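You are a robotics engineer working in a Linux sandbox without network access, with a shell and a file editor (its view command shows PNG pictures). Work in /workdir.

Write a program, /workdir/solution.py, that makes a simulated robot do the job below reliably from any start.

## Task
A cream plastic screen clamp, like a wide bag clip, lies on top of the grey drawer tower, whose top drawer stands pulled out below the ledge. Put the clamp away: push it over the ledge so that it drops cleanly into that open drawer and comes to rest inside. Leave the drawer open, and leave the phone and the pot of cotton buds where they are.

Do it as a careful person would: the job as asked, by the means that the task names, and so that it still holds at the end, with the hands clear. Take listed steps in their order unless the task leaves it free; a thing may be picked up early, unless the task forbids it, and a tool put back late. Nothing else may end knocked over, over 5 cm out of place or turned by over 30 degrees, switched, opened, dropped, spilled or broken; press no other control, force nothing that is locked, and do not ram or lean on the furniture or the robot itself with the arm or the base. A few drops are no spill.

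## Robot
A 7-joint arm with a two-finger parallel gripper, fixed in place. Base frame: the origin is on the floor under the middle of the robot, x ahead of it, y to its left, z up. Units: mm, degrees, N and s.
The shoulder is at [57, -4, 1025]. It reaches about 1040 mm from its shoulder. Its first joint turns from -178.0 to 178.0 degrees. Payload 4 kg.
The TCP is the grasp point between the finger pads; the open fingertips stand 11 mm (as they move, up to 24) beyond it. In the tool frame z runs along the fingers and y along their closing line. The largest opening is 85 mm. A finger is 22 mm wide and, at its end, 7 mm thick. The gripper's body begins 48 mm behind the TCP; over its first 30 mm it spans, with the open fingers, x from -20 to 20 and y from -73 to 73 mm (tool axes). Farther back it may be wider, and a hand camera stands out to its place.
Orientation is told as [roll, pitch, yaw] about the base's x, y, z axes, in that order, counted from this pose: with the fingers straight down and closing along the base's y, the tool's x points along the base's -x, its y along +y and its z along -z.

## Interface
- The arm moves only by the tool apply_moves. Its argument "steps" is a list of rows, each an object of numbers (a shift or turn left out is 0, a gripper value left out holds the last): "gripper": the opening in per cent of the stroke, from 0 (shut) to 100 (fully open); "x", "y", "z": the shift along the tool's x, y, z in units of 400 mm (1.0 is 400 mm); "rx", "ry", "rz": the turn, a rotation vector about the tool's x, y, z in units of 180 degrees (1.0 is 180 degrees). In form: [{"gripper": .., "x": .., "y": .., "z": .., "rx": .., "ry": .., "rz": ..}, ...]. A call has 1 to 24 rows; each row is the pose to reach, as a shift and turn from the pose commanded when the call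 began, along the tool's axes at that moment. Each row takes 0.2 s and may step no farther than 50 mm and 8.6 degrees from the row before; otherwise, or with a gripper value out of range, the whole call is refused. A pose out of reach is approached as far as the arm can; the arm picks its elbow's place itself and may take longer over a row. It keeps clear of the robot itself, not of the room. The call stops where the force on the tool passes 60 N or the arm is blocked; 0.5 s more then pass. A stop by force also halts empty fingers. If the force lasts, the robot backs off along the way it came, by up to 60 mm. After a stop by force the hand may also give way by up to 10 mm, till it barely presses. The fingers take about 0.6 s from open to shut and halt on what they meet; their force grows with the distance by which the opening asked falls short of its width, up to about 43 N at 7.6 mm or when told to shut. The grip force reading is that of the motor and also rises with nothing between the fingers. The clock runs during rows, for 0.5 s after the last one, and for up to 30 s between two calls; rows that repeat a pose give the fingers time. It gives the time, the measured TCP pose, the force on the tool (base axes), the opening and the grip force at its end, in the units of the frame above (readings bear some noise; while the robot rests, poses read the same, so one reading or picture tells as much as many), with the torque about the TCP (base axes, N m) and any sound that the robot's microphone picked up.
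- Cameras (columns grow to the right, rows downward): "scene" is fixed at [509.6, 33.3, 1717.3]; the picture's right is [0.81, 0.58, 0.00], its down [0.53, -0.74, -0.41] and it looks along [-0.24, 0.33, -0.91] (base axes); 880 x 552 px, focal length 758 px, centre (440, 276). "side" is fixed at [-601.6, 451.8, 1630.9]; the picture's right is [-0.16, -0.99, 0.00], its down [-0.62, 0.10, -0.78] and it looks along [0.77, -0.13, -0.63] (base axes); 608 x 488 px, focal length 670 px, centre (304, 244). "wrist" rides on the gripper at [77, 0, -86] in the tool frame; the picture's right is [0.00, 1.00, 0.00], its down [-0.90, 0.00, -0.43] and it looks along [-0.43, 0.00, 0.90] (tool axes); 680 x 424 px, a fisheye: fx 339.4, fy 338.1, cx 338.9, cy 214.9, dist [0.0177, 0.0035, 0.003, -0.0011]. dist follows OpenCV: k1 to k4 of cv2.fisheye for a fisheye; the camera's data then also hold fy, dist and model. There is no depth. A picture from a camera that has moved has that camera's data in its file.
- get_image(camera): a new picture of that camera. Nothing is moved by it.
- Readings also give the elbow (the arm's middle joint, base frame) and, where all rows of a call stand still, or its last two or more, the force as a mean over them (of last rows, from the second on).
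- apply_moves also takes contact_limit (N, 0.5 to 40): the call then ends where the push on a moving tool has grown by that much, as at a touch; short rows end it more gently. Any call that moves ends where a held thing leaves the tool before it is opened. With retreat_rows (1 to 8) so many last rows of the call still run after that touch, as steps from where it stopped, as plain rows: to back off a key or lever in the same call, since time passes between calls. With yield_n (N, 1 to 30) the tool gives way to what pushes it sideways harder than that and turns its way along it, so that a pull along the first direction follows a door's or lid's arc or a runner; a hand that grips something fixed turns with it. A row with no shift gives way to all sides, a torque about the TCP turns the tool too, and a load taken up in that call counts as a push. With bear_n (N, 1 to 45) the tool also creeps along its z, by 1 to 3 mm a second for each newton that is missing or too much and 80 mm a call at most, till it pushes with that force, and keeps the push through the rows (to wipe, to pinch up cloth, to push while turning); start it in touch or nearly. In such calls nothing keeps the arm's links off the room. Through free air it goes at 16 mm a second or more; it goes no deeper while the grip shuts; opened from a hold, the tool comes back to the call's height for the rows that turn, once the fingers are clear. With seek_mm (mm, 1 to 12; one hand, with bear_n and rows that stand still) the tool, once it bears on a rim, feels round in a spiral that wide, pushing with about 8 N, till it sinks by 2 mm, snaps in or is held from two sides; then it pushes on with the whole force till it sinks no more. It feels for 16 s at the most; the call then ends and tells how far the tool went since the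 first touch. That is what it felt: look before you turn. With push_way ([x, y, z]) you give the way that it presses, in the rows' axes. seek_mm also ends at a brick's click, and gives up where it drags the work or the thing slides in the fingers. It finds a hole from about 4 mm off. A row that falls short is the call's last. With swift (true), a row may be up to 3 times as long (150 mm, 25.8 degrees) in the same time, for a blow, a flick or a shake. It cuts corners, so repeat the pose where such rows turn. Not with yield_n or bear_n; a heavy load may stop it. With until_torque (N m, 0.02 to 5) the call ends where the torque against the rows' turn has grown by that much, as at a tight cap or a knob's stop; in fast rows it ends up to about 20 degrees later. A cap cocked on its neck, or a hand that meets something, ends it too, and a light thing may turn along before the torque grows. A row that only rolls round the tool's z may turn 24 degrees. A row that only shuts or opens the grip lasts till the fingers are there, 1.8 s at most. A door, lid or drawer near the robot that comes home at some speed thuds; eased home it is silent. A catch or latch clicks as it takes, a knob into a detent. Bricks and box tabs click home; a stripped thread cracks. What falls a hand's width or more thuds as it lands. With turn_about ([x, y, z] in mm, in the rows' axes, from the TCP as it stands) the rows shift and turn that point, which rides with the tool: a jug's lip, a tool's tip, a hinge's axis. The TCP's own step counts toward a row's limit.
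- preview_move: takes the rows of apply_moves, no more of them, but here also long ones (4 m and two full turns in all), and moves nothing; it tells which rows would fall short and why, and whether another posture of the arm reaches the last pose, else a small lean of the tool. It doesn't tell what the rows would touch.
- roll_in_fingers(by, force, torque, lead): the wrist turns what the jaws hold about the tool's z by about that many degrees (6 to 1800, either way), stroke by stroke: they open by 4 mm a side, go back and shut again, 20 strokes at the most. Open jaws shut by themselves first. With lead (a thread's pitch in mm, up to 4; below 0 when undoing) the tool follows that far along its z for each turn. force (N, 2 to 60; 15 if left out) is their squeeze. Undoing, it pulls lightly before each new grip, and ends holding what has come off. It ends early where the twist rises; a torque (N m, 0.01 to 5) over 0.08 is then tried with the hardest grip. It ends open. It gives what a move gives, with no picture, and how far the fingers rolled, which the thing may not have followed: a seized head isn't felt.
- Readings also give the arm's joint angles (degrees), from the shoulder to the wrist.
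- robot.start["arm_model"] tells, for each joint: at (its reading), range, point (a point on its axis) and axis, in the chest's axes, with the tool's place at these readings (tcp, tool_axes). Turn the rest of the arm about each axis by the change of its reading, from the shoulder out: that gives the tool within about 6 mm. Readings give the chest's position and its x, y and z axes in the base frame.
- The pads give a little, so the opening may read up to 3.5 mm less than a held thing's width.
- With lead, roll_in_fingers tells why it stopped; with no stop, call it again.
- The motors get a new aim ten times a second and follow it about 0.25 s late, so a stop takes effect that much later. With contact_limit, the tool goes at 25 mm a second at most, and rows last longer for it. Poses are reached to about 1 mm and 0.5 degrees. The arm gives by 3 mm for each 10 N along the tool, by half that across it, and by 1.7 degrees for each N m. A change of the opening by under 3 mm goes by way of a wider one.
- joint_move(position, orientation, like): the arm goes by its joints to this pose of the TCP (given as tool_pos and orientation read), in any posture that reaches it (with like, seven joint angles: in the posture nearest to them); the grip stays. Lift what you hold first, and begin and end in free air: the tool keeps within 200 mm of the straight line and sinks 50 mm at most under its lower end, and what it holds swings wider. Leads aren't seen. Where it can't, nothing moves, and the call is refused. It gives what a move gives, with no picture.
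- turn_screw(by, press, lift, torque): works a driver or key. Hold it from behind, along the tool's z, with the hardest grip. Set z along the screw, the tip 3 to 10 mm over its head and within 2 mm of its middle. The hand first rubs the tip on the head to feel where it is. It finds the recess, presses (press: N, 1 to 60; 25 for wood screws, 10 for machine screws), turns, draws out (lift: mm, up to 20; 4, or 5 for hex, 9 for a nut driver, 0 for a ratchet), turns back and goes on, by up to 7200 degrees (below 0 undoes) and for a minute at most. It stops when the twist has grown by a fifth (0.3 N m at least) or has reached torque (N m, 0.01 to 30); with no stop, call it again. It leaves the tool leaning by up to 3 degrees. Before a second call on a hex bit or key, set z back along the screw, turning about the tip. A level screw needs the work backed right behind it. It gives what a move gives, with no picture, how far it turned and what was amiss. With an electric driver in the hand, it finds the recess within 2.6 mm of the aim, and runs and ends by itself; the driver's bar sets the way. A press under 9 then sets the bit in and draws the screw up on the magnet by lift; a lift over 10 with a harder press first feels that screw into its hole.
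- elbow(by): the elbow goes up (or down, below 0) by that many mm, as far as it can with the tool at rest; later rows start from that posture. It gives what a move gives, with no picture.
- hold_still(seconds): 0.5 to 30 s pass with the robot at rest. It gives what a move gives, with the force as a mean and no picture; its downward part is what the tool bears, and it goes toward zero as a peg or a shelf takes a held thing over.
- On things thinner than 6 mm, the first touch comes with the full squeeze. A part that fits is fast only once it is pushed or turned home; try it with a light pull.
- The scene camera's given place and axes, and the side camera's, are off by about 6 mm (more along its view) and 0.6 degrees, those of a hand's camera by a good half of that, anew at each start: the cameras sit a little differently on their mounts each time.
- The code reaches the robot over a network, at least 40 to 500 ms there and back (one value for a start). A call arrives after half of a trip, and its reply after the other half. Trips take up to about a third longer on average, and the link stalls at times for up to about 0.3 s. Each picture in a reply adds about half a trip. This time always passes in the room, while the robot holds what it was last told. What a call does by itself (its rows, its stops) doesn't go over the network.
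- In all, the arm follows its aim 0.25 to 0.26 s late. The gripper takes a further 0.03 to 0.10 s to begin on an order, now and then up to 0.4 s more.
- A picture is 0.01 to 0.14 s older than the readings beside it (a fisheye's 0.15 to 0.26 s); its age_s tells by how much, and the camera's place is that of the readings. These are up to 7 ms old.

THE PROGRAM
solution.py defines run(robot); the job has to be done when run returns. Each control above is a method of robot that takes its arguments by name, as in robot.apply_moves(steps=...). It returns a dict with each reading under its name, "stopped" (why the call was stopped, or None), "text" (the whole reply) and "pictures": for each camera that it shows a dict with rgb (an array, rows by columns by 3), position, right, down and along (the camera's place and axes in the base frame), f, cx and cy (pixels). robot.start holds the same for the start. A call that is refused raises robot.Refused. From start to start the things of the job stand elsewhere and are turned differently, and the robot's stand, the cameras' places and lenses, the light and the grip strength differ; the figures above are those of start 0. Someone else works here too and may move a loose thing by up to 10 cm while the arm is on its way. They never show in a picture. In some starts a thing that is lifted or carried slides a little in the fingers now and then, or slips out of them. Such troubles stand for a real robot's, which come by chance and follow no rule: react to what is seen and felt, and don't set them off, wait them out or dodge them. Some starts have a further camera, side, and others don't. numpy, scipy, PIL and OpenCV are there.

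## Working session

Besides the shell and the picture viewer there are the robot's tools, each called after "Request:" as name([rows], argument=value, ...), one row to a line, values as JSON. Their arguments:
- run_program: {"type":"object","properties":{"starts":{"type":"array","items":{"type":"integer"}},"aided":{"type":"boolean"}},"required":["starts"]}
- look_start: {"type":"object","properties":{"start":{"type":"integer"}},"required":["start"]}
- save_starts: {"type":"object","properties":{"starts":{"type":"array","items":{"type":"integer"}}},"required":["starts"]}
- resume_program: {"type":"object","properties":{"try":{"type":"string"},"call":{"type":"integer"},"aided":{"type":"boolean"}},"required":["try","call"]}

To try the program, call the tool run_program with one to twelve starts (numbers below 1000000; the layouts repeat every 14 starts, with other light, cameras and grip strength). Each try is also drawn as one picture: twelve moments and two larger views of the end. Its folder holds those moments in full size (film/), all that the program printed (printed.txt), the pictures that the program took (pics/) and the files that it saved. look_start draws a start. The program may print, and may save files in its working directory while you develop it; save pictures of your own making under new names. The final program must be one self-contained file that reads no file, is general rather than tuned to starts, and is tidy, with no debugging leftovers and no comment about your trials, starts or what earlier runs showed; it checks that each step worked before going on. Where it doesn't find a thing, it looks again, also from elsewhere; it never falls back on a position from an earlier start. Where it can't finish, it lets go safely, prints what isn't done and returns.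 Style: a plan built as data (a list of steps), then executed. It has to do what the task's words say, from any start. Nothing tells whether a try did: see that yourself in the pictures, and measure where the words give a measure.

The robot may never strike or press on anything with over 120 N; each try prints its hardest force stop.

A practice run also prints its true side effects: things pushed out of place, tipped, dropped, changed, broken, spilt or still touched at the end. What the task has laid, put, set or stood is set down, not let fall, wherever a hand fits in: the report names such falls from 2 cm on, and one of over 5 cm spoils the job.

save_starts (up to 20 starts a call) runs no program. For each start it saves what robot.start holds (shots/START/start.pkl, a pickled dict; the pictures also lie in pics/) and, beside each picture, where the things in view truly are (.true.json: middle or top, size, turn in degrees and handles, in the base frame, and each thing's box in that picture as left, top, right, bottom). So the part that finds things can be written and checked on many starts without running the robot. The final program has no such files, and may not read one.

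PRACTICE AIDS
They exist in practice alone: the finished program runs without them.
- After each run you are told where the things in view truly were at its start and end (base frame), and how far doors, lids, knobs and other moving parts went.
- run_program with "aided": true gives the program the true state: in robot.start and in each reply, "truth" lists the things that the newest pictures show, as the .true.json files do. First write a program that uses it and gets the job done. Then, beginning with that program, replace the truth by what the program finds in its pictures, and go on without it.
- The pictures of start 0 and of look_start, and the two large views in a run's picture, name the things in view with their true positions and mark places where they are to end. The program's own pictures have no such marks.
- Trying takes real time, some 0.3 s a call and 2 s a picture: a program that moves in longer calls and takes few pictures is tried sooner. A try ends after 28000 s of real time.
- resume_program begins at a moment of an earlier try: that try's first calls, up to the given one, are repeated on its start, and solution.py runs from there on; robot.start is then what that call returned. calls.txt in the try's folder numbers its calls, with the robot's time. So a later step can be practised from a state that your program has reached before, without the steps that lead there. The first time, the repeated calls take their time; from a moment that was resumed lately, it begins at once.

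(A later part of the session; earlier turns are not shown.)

Request:
run_program(starts=[609,610,611,612,613,614,615])

```text
start 609: the program ran to its end; ended at 136 s after 69 calls; force stops 0; side effects: none; picture: runs/022_start609/film.png
truly, at the start (base frame, mm): screen clamp middle [511.0, 333.0, 887.0], turned 177.0 degrees; top drawer tower drawer inside top [314.0, 343.0, 665.0], turned -45.0 degrees; clamp jaw middle [511.0, 339.0, 894.0], turned to -19.0 degrees (shut 0.0, open 20.0)
truly, at the end (base frame, mm): screen clamp middle [313.0, 216.0, 676.0], turned 108.0 degrees; top drawer tower drawer inside top [314.0, 343.0, 665.0], turned -45.0 degrees; phone middle [343.0, 456.0, 884.0], turned -31.0 degrees; bottle cap middle [-71.0, 438.0, 923.0], turned -45.0 degrees; top drawer tower drawer middle [311.0, 339.0, 729.0], slid to 200.0 (shut 0.0, open 304.0); coiled cable middle [143.0, 327.0, 700.0], turned -44.0 degrees; cotton bud pot middle [566.0, 453.0, 927.0], turned -45.0 degrees; coiled cable middle [244.0, 223.0, 686.0], turned -49.0 degrees
truly, parts that move: clamp jaw turns from 0 (shut) to 20 (open) degrees: -19 at the start, -19 to -19 on the way, -19 at the end; top drawer tower drawer slides from 0 (shut) to 304 (open) mm: 200 at the start, 200 to 200 on the way, 200 at the end; bath lid turns from 0 (shut) to 100 (open) degrees: -0 at the start, -0 to -0 on the way, -0 at the end; start key slides from 0 (shut) to 2 (open) mm: -0 at the start, -0 to -0 on the way, -0 at the end; power key slides from 0 (shut) to 1 (open) mm: -0 at the start, -0 to -0 on the way, -0 at the end; second drawer tower drawer slides from 0 (shut) to 304 (open) mm: 0 at the start, 0 to 0 on the way, 0 at the end
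The clamp lies in the open drawer.

start 610: the program ran to its end; ended at 100 s after 55 calls; force stops 0; side effects: none; picture: runs/022_start610/film.png
truly, at the start (base frame, mm): screen clamp middle [462.0, 326.0, 887.0], turned 165.0 degrees; top drawer tower drawer inside top [385.0, 343.0, 665.0], turned -45.0 degrees; bottle cap middle [0.0, 438.0, 923.0], turned -45.0 degrees; clamp jaw middle [464.0, 333.0, 894.0], turned to -19.0 degrees (shut 0.0, open 20.0); water bottle middle [0.0, 438.0, 844.0], turned -45.0 degrees
truly, at the end (base frame, mm): screen clamp middle [373.0, 209.0, 692.0], turned 51.0 degrees; top drawer tower drawer inside top [385.0, 343.0, 665.0], turned -45.0 degrees; bottle cap middle [0.0, 438.0, 923.0], turned -45.0 degrees; top drawer tower drawer middle [382.0, 339.0, 729.0], slid to 200.0 (shut 0.0, open 304.0); phone middle [427.0, 577.0, 884.0], turned -31.0 degrees; cotton bud pot middle [636.0, 453.0, 927.0], turned -45.0 degrees; coiled cable middle [315.0, 223.0, 686.0], turned -52.0 degrees; coiled cable middle [214.0, 327.0, 700.0], turned -44.0 degrees
truly, parts that move: clamp jaw turns from 0 (shut) to 20 (open) degrees: -19 at the start, -19 to -19 on the way, -19 at the end; top drawer tower drawer slides from 0 (shut) to 304 (open) mm: 200 at the start, 200 to 200 on the way, 200 at the end; start key slides from 0 (shut) to 2 (open) mm: -0 at the start, -0 to -0 on the way, -0 at the end; bath lid turns from 0 (shut) to 100 (open) degrees: -0 at the start, -0 to -0 on the way, -0 at the end; power key slides from 0 (shut) to 1 (open) mm: -0 at the start, -0 to -0 on the way, -0 at the end; second drawer tower drawer slides from 0 (shut) to 304 (open) mm: 0 at the start, 0 to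 0 on the way, 0 at the end
The clamp lies in the open drawer.

start 611: the program ran to its end; ended at 116 s after 56 calls; force stops 0; side effects: none; picture: runs/022_start611/film.png
truly, at the start (base frame, mm): screen clamp middle [568.0, 352.0, 887.0], turned -3.0 degrees; top drawer tower drawer inside top [385.0, 343.0, 665.0], turned -45.0 degrees; clamp jaw middle [568.0, 346.0, 894.0], turned to -19.0 degrees (shut 0.0, open 20.0); bottle cap middle [0.0, 438.0, 923.0], turned -45.0 degrees; top drawer tower drawer middle [382.0, 339.0, 729.0], slid to 200.0 (shut 0.0, open 304.0); phone middle [451.0, 553.0, 884.0], turned -31.0 degrees; coiled cable middle [214.0, 327.0, 700.0], turned -44.0 degrees; coiled cable middle [315.0, 224.0, 686.0], turned -46.0 degrees; water bottle middle [0.0, 438.0, 844.0], turned -45.0 degrees; coiled cable middle [214.0, 327.0, 686.0], turned -44.0 degrees; coiled cable middle [315.0, 224.0, 672.0], turned -46.0 degrees
truly, at the end (base frame, mm): screen clamp middle [475.0, 269.0, 676.0], turned -139.0 degrees; top drawer tower drawer inside top [385.0, 343.0, 665.0], turned -45.0 degrees; bottle cap middle [0.0, 438.0, 923.0], turned -45.0 degrees; phone middle [451.0, 553.0, 884.0], turned -31.0 degrees; top drawer tower drawer middle [382.0, 339.0, 729.0], slid to 200.0 (shut 0.0, open 304.0); cotton bud pot middle [636.0, 453.0, 927.0], turned -45.0 degrees
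truly, parts that move: clamp jaw turns from 0 (shut) to 20 (open) degrees: -19 at the start, -19 to -19 on the way, -19 at the end; top drawer tower drawer slides from 0 (shut) to 304 (open) mm: 200 at the start, 200 to 200 on the way, 200 at the end; bath lid turns from 0 (shut) to 100 (open) degrees: -0 at the start, -0 to -0 on the way, -0 at the end; start key slides from 0 (shut) to 2 (open) mm: -0 at the start, -0 to -0 on the way, -0 at the end; second drawer tower drawer slides from 0 (shut) to 304 (open) mm: 0 at the start, 0 to 0 on the way, 0 at the end; power key slides from 0 (shut) to 1 (open) mm: -0 at the start, -0 to -0 on the way, -0 at the end
The clamp lies in the open drawer.

start 612: the program ran to its end; ended at 100 s after 49 calls; force stops 0; side effects: none; picture: runs/022_start612/film.png
truly, at the start (base frame, mm): screen clamp middle [517.0, 355.0, 887.0], turned 8.0 degrees; top drawer tower drawer inside top [385.0, 343.0, 665.0], turned -45.0 degrees; clamp jaw middle [518.0, 348.0, 894.0], turned to -19.0 degrees (shut 0.0, open 20.0)
truly, at the end (base frame, mm): screen clamp middle [481.0, 231.0, 711.0], turned 138.0 degrees; top drawer tower drawer inside top [385.0, 343.0, 665.0], turned -45.0 degrees; bottle cap middle [0.0, 438.0, 923.0], turned -45.0 degrees; top drawer tower drawer middle [382.0, 339.0, 729.0], slid to 200.0 (shut 0.0, open 304.0); phone middle [500.0, 543.0, 884.0], turned -31.0 degrees; coiled cable middle [214.0, 327.0, 700.0], turned -44.0 degrees; coiled cable middle [315.0, 224.0, 686.0], turned -46.0 degrees; cotton bud pot middle [636.0, 453.0, 927.0], turned -45.0 degrees; water bottle middle [0.0, 438.0, 844.0], turned -45.0 degrees
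truly, parts that move: clamp jaw turns from 0 (shut) to 20 (open) degrees: -19 at the start, -19 to -19 on the way, -19 at the end; top drawer tower drawer slides from 0 (shut) to 304 (open) mm: 200 at the start, 200 to 200 on the way, 200 at the end; start key slides from 0 (shut) to 2 (open) mm: -0 at the start, -0 to -0 on the way, -0 at the end; bath lid turns from 0 (shut) to 100 (open) degrees: -0 at the start, -0 to -0 on the way, -0 at the end; second drawer tower drawer slides from 0 (shut) to 304 (open) mm: 0 at the start, 0 to 0 on the way, 0 at the end; power key slides from 0 (shut) to 1 (open) mm: -0 at the start, -0 to -0 on the way, -0 at the end
The clamp lies in the open drawer.

start 613: the program ran to its end; ended at 146 s after 79 calls; force stops 0; side effects: none; picture: runs/022_start613/film.png
truly, at the start (base frame, mm): screen clamp middle [567.0, 359.0, 887.0], turned 161.0 degrees; top drawer tower drawer inside top [420.0, 378.0, 665.0], turned -45.0 degrees; clamp jaw middle [569.0, 365.0, 894.0], turned to -19.0 degrees (shut 0.0, open 20.0); phone middle [465.0, 508.0, 884.0], turned -31.0 degrees; top drawer tower drawer middle [417.0, 375.0, 729.0], slid to 200.0 (shut 0.0, open 304.0); coiled cable middle [351.0, 259.0, 686.0], turned -46.0 degrees; bottle cap middle [35.0, 474.0, 923.0], turned -45.0 degrees; coiled cable middle [351.0, 259.0, 672.0], turned -46.0 degrees; coiled cable middle [249.0, 363.0, 700.0], turned -44.0 degrees; cotton bud pot middle [672.0, 488.0, 927.0], turned -45.0 degrees; coiled cable middle [249.0, 363.0, 686.0], turned -44.0 degrees
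truly, at the end (base frame, mm): screen clamp middle [427.0, 228.0, 676.0], turned 79.0 degrees; top drawer tower drawer inside top [420.0, 378.0, 665.0], turned -45.0 degrees; phone middle [465.0, 508.0, 884.0], turned -31.0 degrees; bottle cap middle [35.0, 474.0, 923.0], turned -45.0 degrees; top drawer tower drawer middle [417.0, 375.0, 729.0], slid to 200.0 (shut 0.0, open 304.0); cotton bud pot middle [672.0, 488.0, 927.0], turned -45.0 degrees; coiled cable middle [351.0, 259.0, 686.0], turned -46.0 degrees; coiled cable middle [249.0, 363.0, 700.0], turned -44.0 degrees
truly, parts that move: clamp jaw turns from 0 (shut) to 20 (open) degrees: -19 at the start, -19 to -19 on the way, -19 at the end; top drawer tower drawer slides from 0 (shut) to 304 (open) mm: 200 at the start, 200 to 200 on the way, 200 at the end; start key slides from 0 (shut) to 2 (open) mm: -0 at the start, -0 to -0 on the way, -0 at the end; bath lid turns from 0 (shut) to 100 (open) degrees: -0 at the start, -0 to -0 on the way, -0 at the end; second drawer tower drawer slides from 0 (shut) to 304 (open) mm: 0 at the start, 0 to 0 on the way, 0 at the end; power key slides from 0 (shut) to 1 (open) mm: -0 at the start, -0 to -0 on the way, -0 at the end
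The clamp lies in the open drawer.

start 614: the program ran to its end; ended at 104 s after 48 calls; force stops 0; side effects: none; picture: runs/022_start614/film.png
truly, at the start (base frame, mm): screen clamp middle [468.0, 351.0, 887.0], turned -40.0 degrees; top drawer tower drawer inside top [350.0, 378.0, 665.0], turned -45.0 degrees; bottle cap middle [-36.0, 474.0, 923.0], turned -45.0 degrees; water bottle middle [-36.0, 474.0, 844.0], turned -45.0 degrees; bath lid middle [72.0, 659.0, 877.0], turned to -0.0 degrees (shut 0.0, open 100.0); start key middle [57.0, 593.0, 787.0], slid to -0.0 (shut 0.0, open 2.0); coiled cable middle [178.0, 363.0, 700.0], turned -44.0 degrees; coiled cable middle [178.0, 363.0, 686.0], turned -44.0 degrees; ultrasonic bath middle [74.0, 661.0, 816.0], turned -45.0 degrees; coiled cable middle [178.0, 363.0, 672.0], turned -44.0 degrees; screen cloth middle [-109.0, 560.0, 763.0], its own corners [[-203.0, 550.0, 763.0], [-102.0, 471.0, 765.0], [-19.0, 568.0, 763.0], [-119.0, 647.0, 763.0]], 100% lying open; clamp jaw middle [464.0, 346.0, 894.0], turned to -19.0 degrees (shut 0.0, open 20.0); top drawer tower drawer middle [346.0, 375.0, 729.0], slid to 200.0 (shut 0.0, open 304.0); phone middle [384.0, 620.0, 884.0], turned -31.0 degrees; coiled cable middle [280.0, 259.0, 686.0], turned -46.0 degrees
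truly, at the end (base frame, mm): screen clamp middle [349.0, 367.0, 672.0], turned 137.0 degrees; top drawer tower drawer inside top [350.0, 378.0, 665.0], turned -45.0 degrees; bottle cap middle [-36.0, 474.0, 923.0], turned -45.0 degrees; top drawer tower drawer middle [346.0, 375.0, 729.0], slid to 200.0 (shut 0.0, open 304.0); phone middle [384.0, 620.0, 884.0], turned -31.0 degrees; coiled cable middle [178.0, 363.0, 700.0], turned -44.0 degrees; cotton bud pot middle [601.0, 488.0, 927.0], turned -45.0 degrees; coiled cable middle [280.0, 259.0, 686.0], turned -46.0 degrees; water bottle middle [-36.0, 474.0, 844.0], turned -45.0 degrees
truly, parts that move: bath lid turns from 0 (shut) to 100 (open) degrees: -0 at the start, -0 to -0 on the way, -0 at the end; start key slides from 0 (shut) to 2 (open) mm: -0 at the start, -0 to -0 on the way, -0 at the end; clamp jaw turns from 0 (shut) to 20 (open) degrees: -19 at the start, -19 to -19 on the way, -19 at the end; top drawer tower drawer slides from 0 (shut) to 304 (open) mm: 200 at the start, 200 to 200 on the way, 200 at the end; second drawer tower drawer slides from 0 (shut) to 304 (open) mm: 0 at the start, 0 to 0 on the way, 0 at the end; power key slides from 0 (shut) to 1 (open) mm: -0 at the start, -0 to -0 on the way, -0 at the end
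The clamp lies in the open drawer.

start 615: the program ran to its end; ended at 113 s after 60 calls; force stops 0; side effects: none; picture: runs/022_start615/film.png
truly, at the start (base frame, mm): screen clamp middle [525.0, 280.0, 887.0], turned -33.0 degrees; top drawer tower drawer inside top [350.0, 307.0, 665.0], turned -45.0 degrees; phone middle [397.0, 440.0, 884.0], turned -31.0 degrees; clamp jaw middle [521.0, 275.0, 894.0], turned to -19.0 degrees (shut 0.0, open 20.0); cotton bud pot middle [601.0, 417.0, 927.0], turned -45.0 degrees; top drawer tower drawer middle [346.0, 304.0, 729.0], slid to 200.0 (shut 0.0, open 304.0); bottle cap middle [-36.0, 403.0, 923.0], turned -45.0 degrees; coiled cable middle [178.0, 292.0, 700.0], turned -44.0 degrees; coiled cable middle [280.0, 188.0, 686.0], turned -46.0 degrees; coiled cable middle [178.0, 292.0, 686.0], turned -44.0 degrees; coiled cable middle [280.0, 188.0, 672.0], turned -46.0 degrees; bath lid middle [72.0, 589.0, 877.0], turned to -0.0 degrees (shut 0.0, open 100.0); coiled cable middle [178.0, 292.0, 672.0], turned -44.0 degrees
truly, at the end (base frame, mm): screen clamp middle [407.0, 271.0, 672.0], turned -27.0 degrees; top drawer tower drawer inside top [350.0, 307.0, 665.0], turned -45.0 degrees; phone middle [397.0, 440.0, 884.0], turned -31.0 degrees; bottle cap middle [-36.0, 403.0, 923.0], turned -45.0 degrees; top drawer tower drawer middle [346.0, 304.0, 729.0], slid to 200.0 (shut 0.0, open 304.0); cotton bud pot middle [601.0, 417.0, 927.0], turned -45.0 degrees; coiled cable middle [178.0, 292.0, 700.0], turned -44.0 degrees; coiled cable middle [280.0, 188.0, 686.0], turned -46.0 degrees
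truly, parts that move: clamp jaw turns from 0 (shut) to 20 (open) degrees: -19 at the start, -19 to -19 on the way, -19 at the end; top drawer tower drawer slides from 0 (shut) to 304 (open) mm: 200 at the start, 200 to 200 on the way, 200 at the end; bath lid turns from 0 (shut) to 100 (open) degrees: -0 at the start, -0 to -0 on the way, -0 at the end; start key slides from 0 (shut) to 2 (open) mm: -0 at the start, -0 to -0 on the way, -0 at the end; second drawer tower drawer slides from 0 (shut) to 304 (open) mm: 0 at the start, 0 to 0 on the way, 0 at the end; power key slides from 0 (shut) to 1 (open) mm: -0 at the start, -0 to -0 on the way, -0 at the end
The clamp lies in the open drawer.
```

View /workdir/runs/021_start602/film.png

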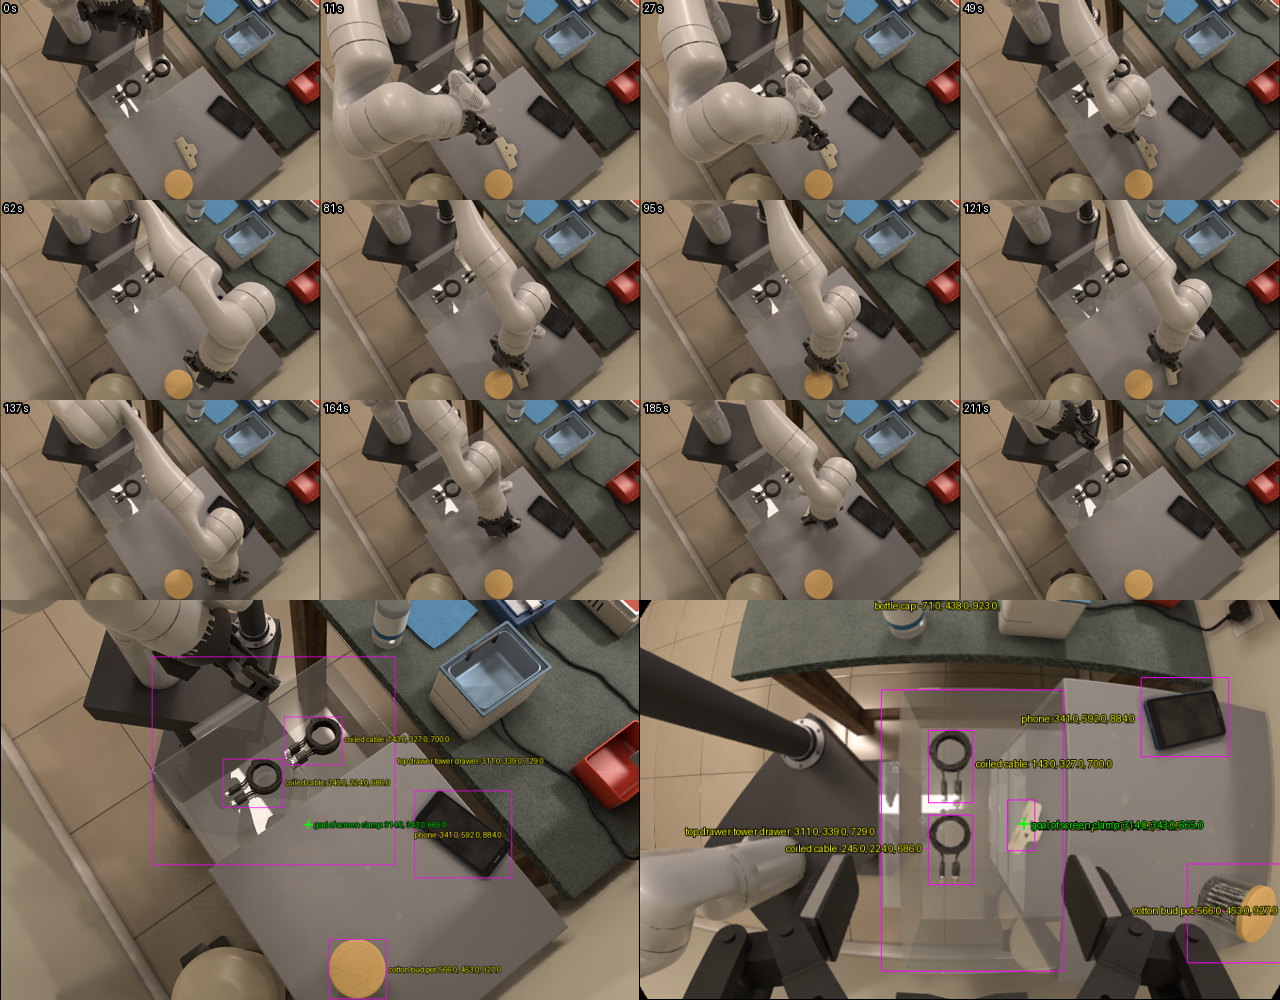

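View /workdir/runs/022_start612/film.png

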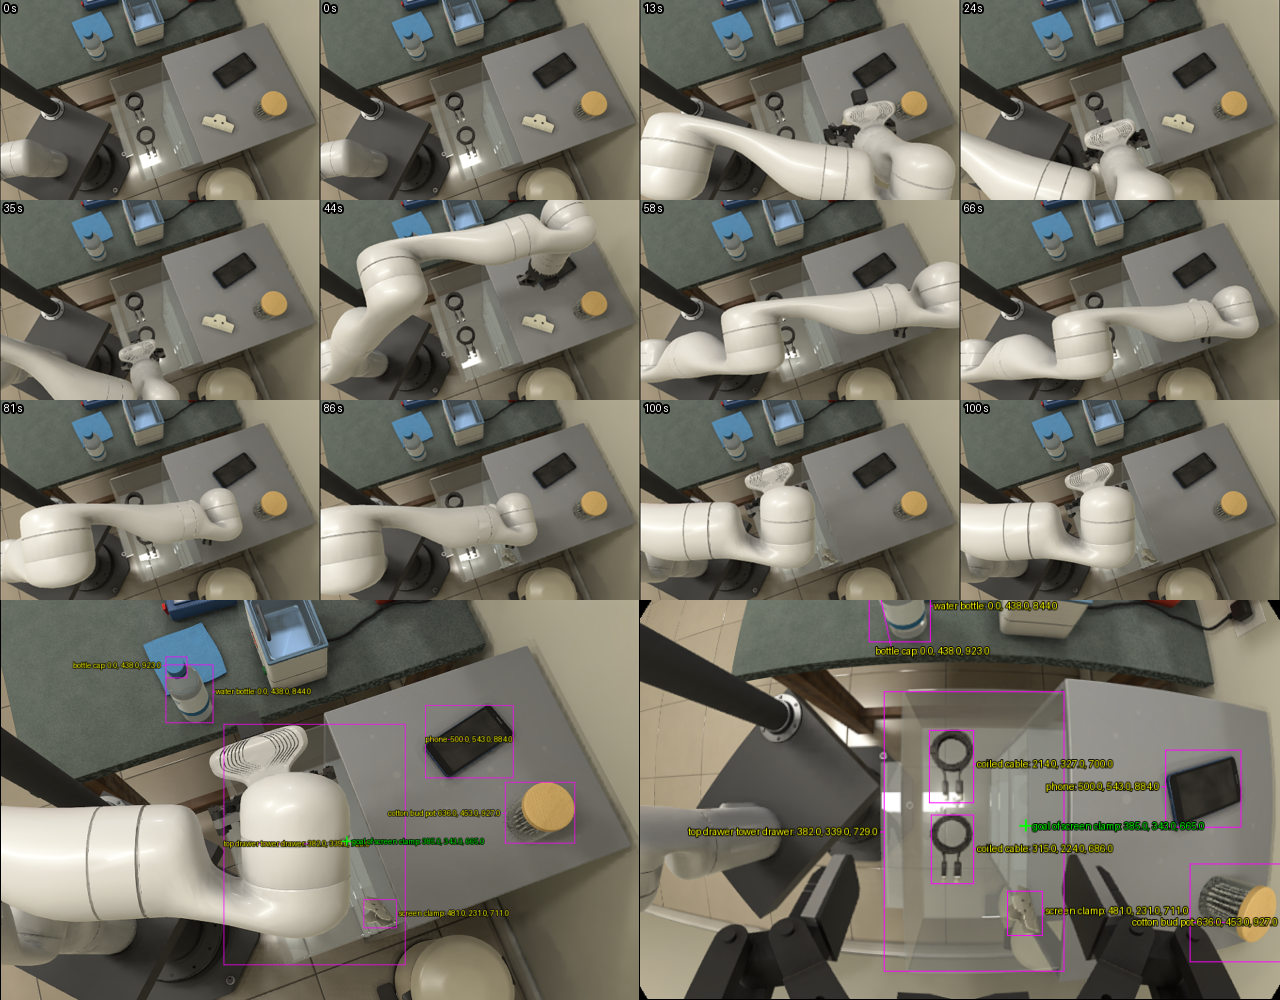

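```bash
cd /workdir; python3 -c "
from PIL import Image, ImageDraw
import glob
ds=sorted(glob.glob('runs/021_*')+glob.glob('runs/022_*'))
W,H=400,360
im=Image.new('RGB',(W*5,H*3))
for i,d in enumerate(ds):
    f=sorted(glob.glob(d+'/pics/*_wrist.png'))[-1]
    t=Image.open(f).convert('RGB').crop((180,50,580,410)); ImageDraw.Draw(t).text((5,5),d[-3:],fill=(255,0,0))
    im.paste(t,((i%5)*W,(i//5)*H))
im.save('/tmp/ends.png')
"; cmp solution.py dev/candidate_021.py && echo same; grep -n "open(\|pickle\|truth\|start[0-9]" solution.py; python3 -m pyflakes solution.py 2>&1 | head
```

```text
same
python3.13: No module named pyflakes
```

View /tmp/ends.png

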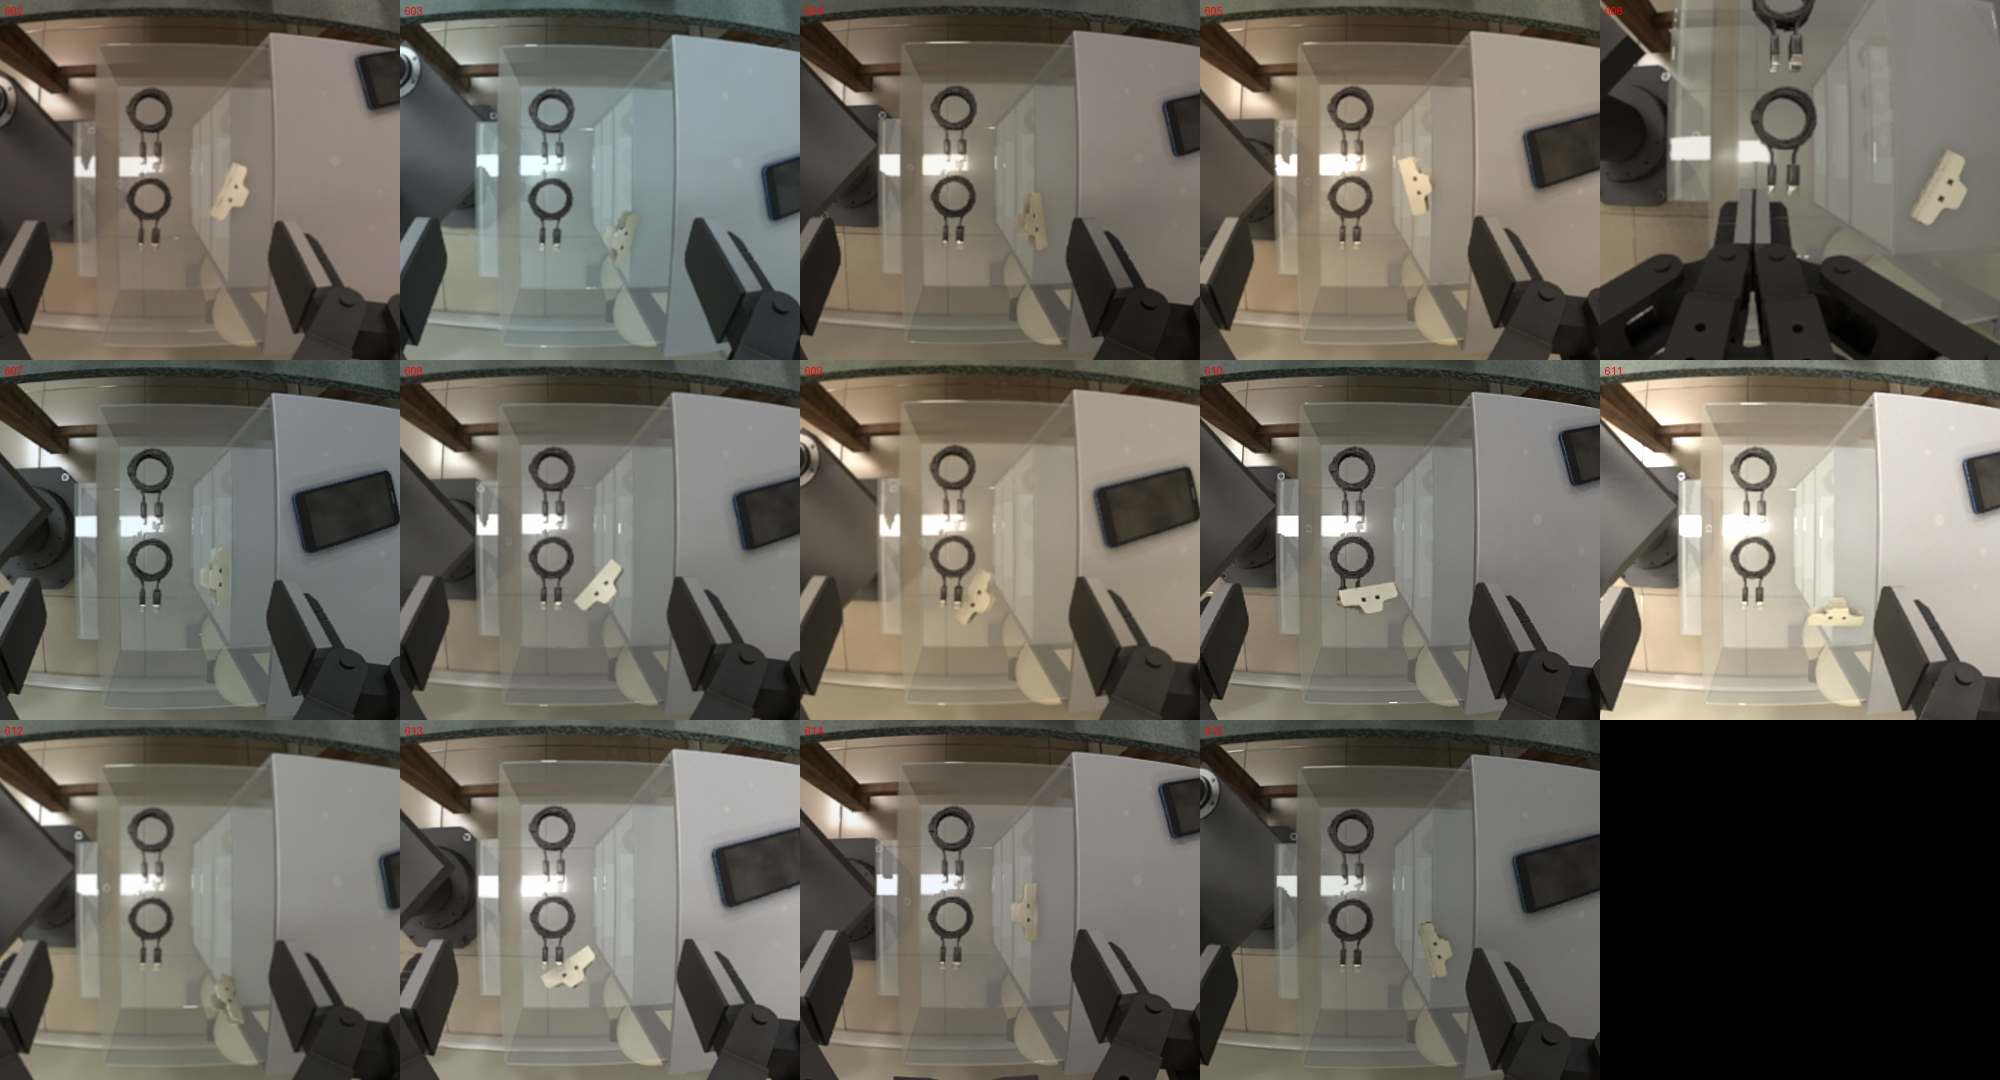

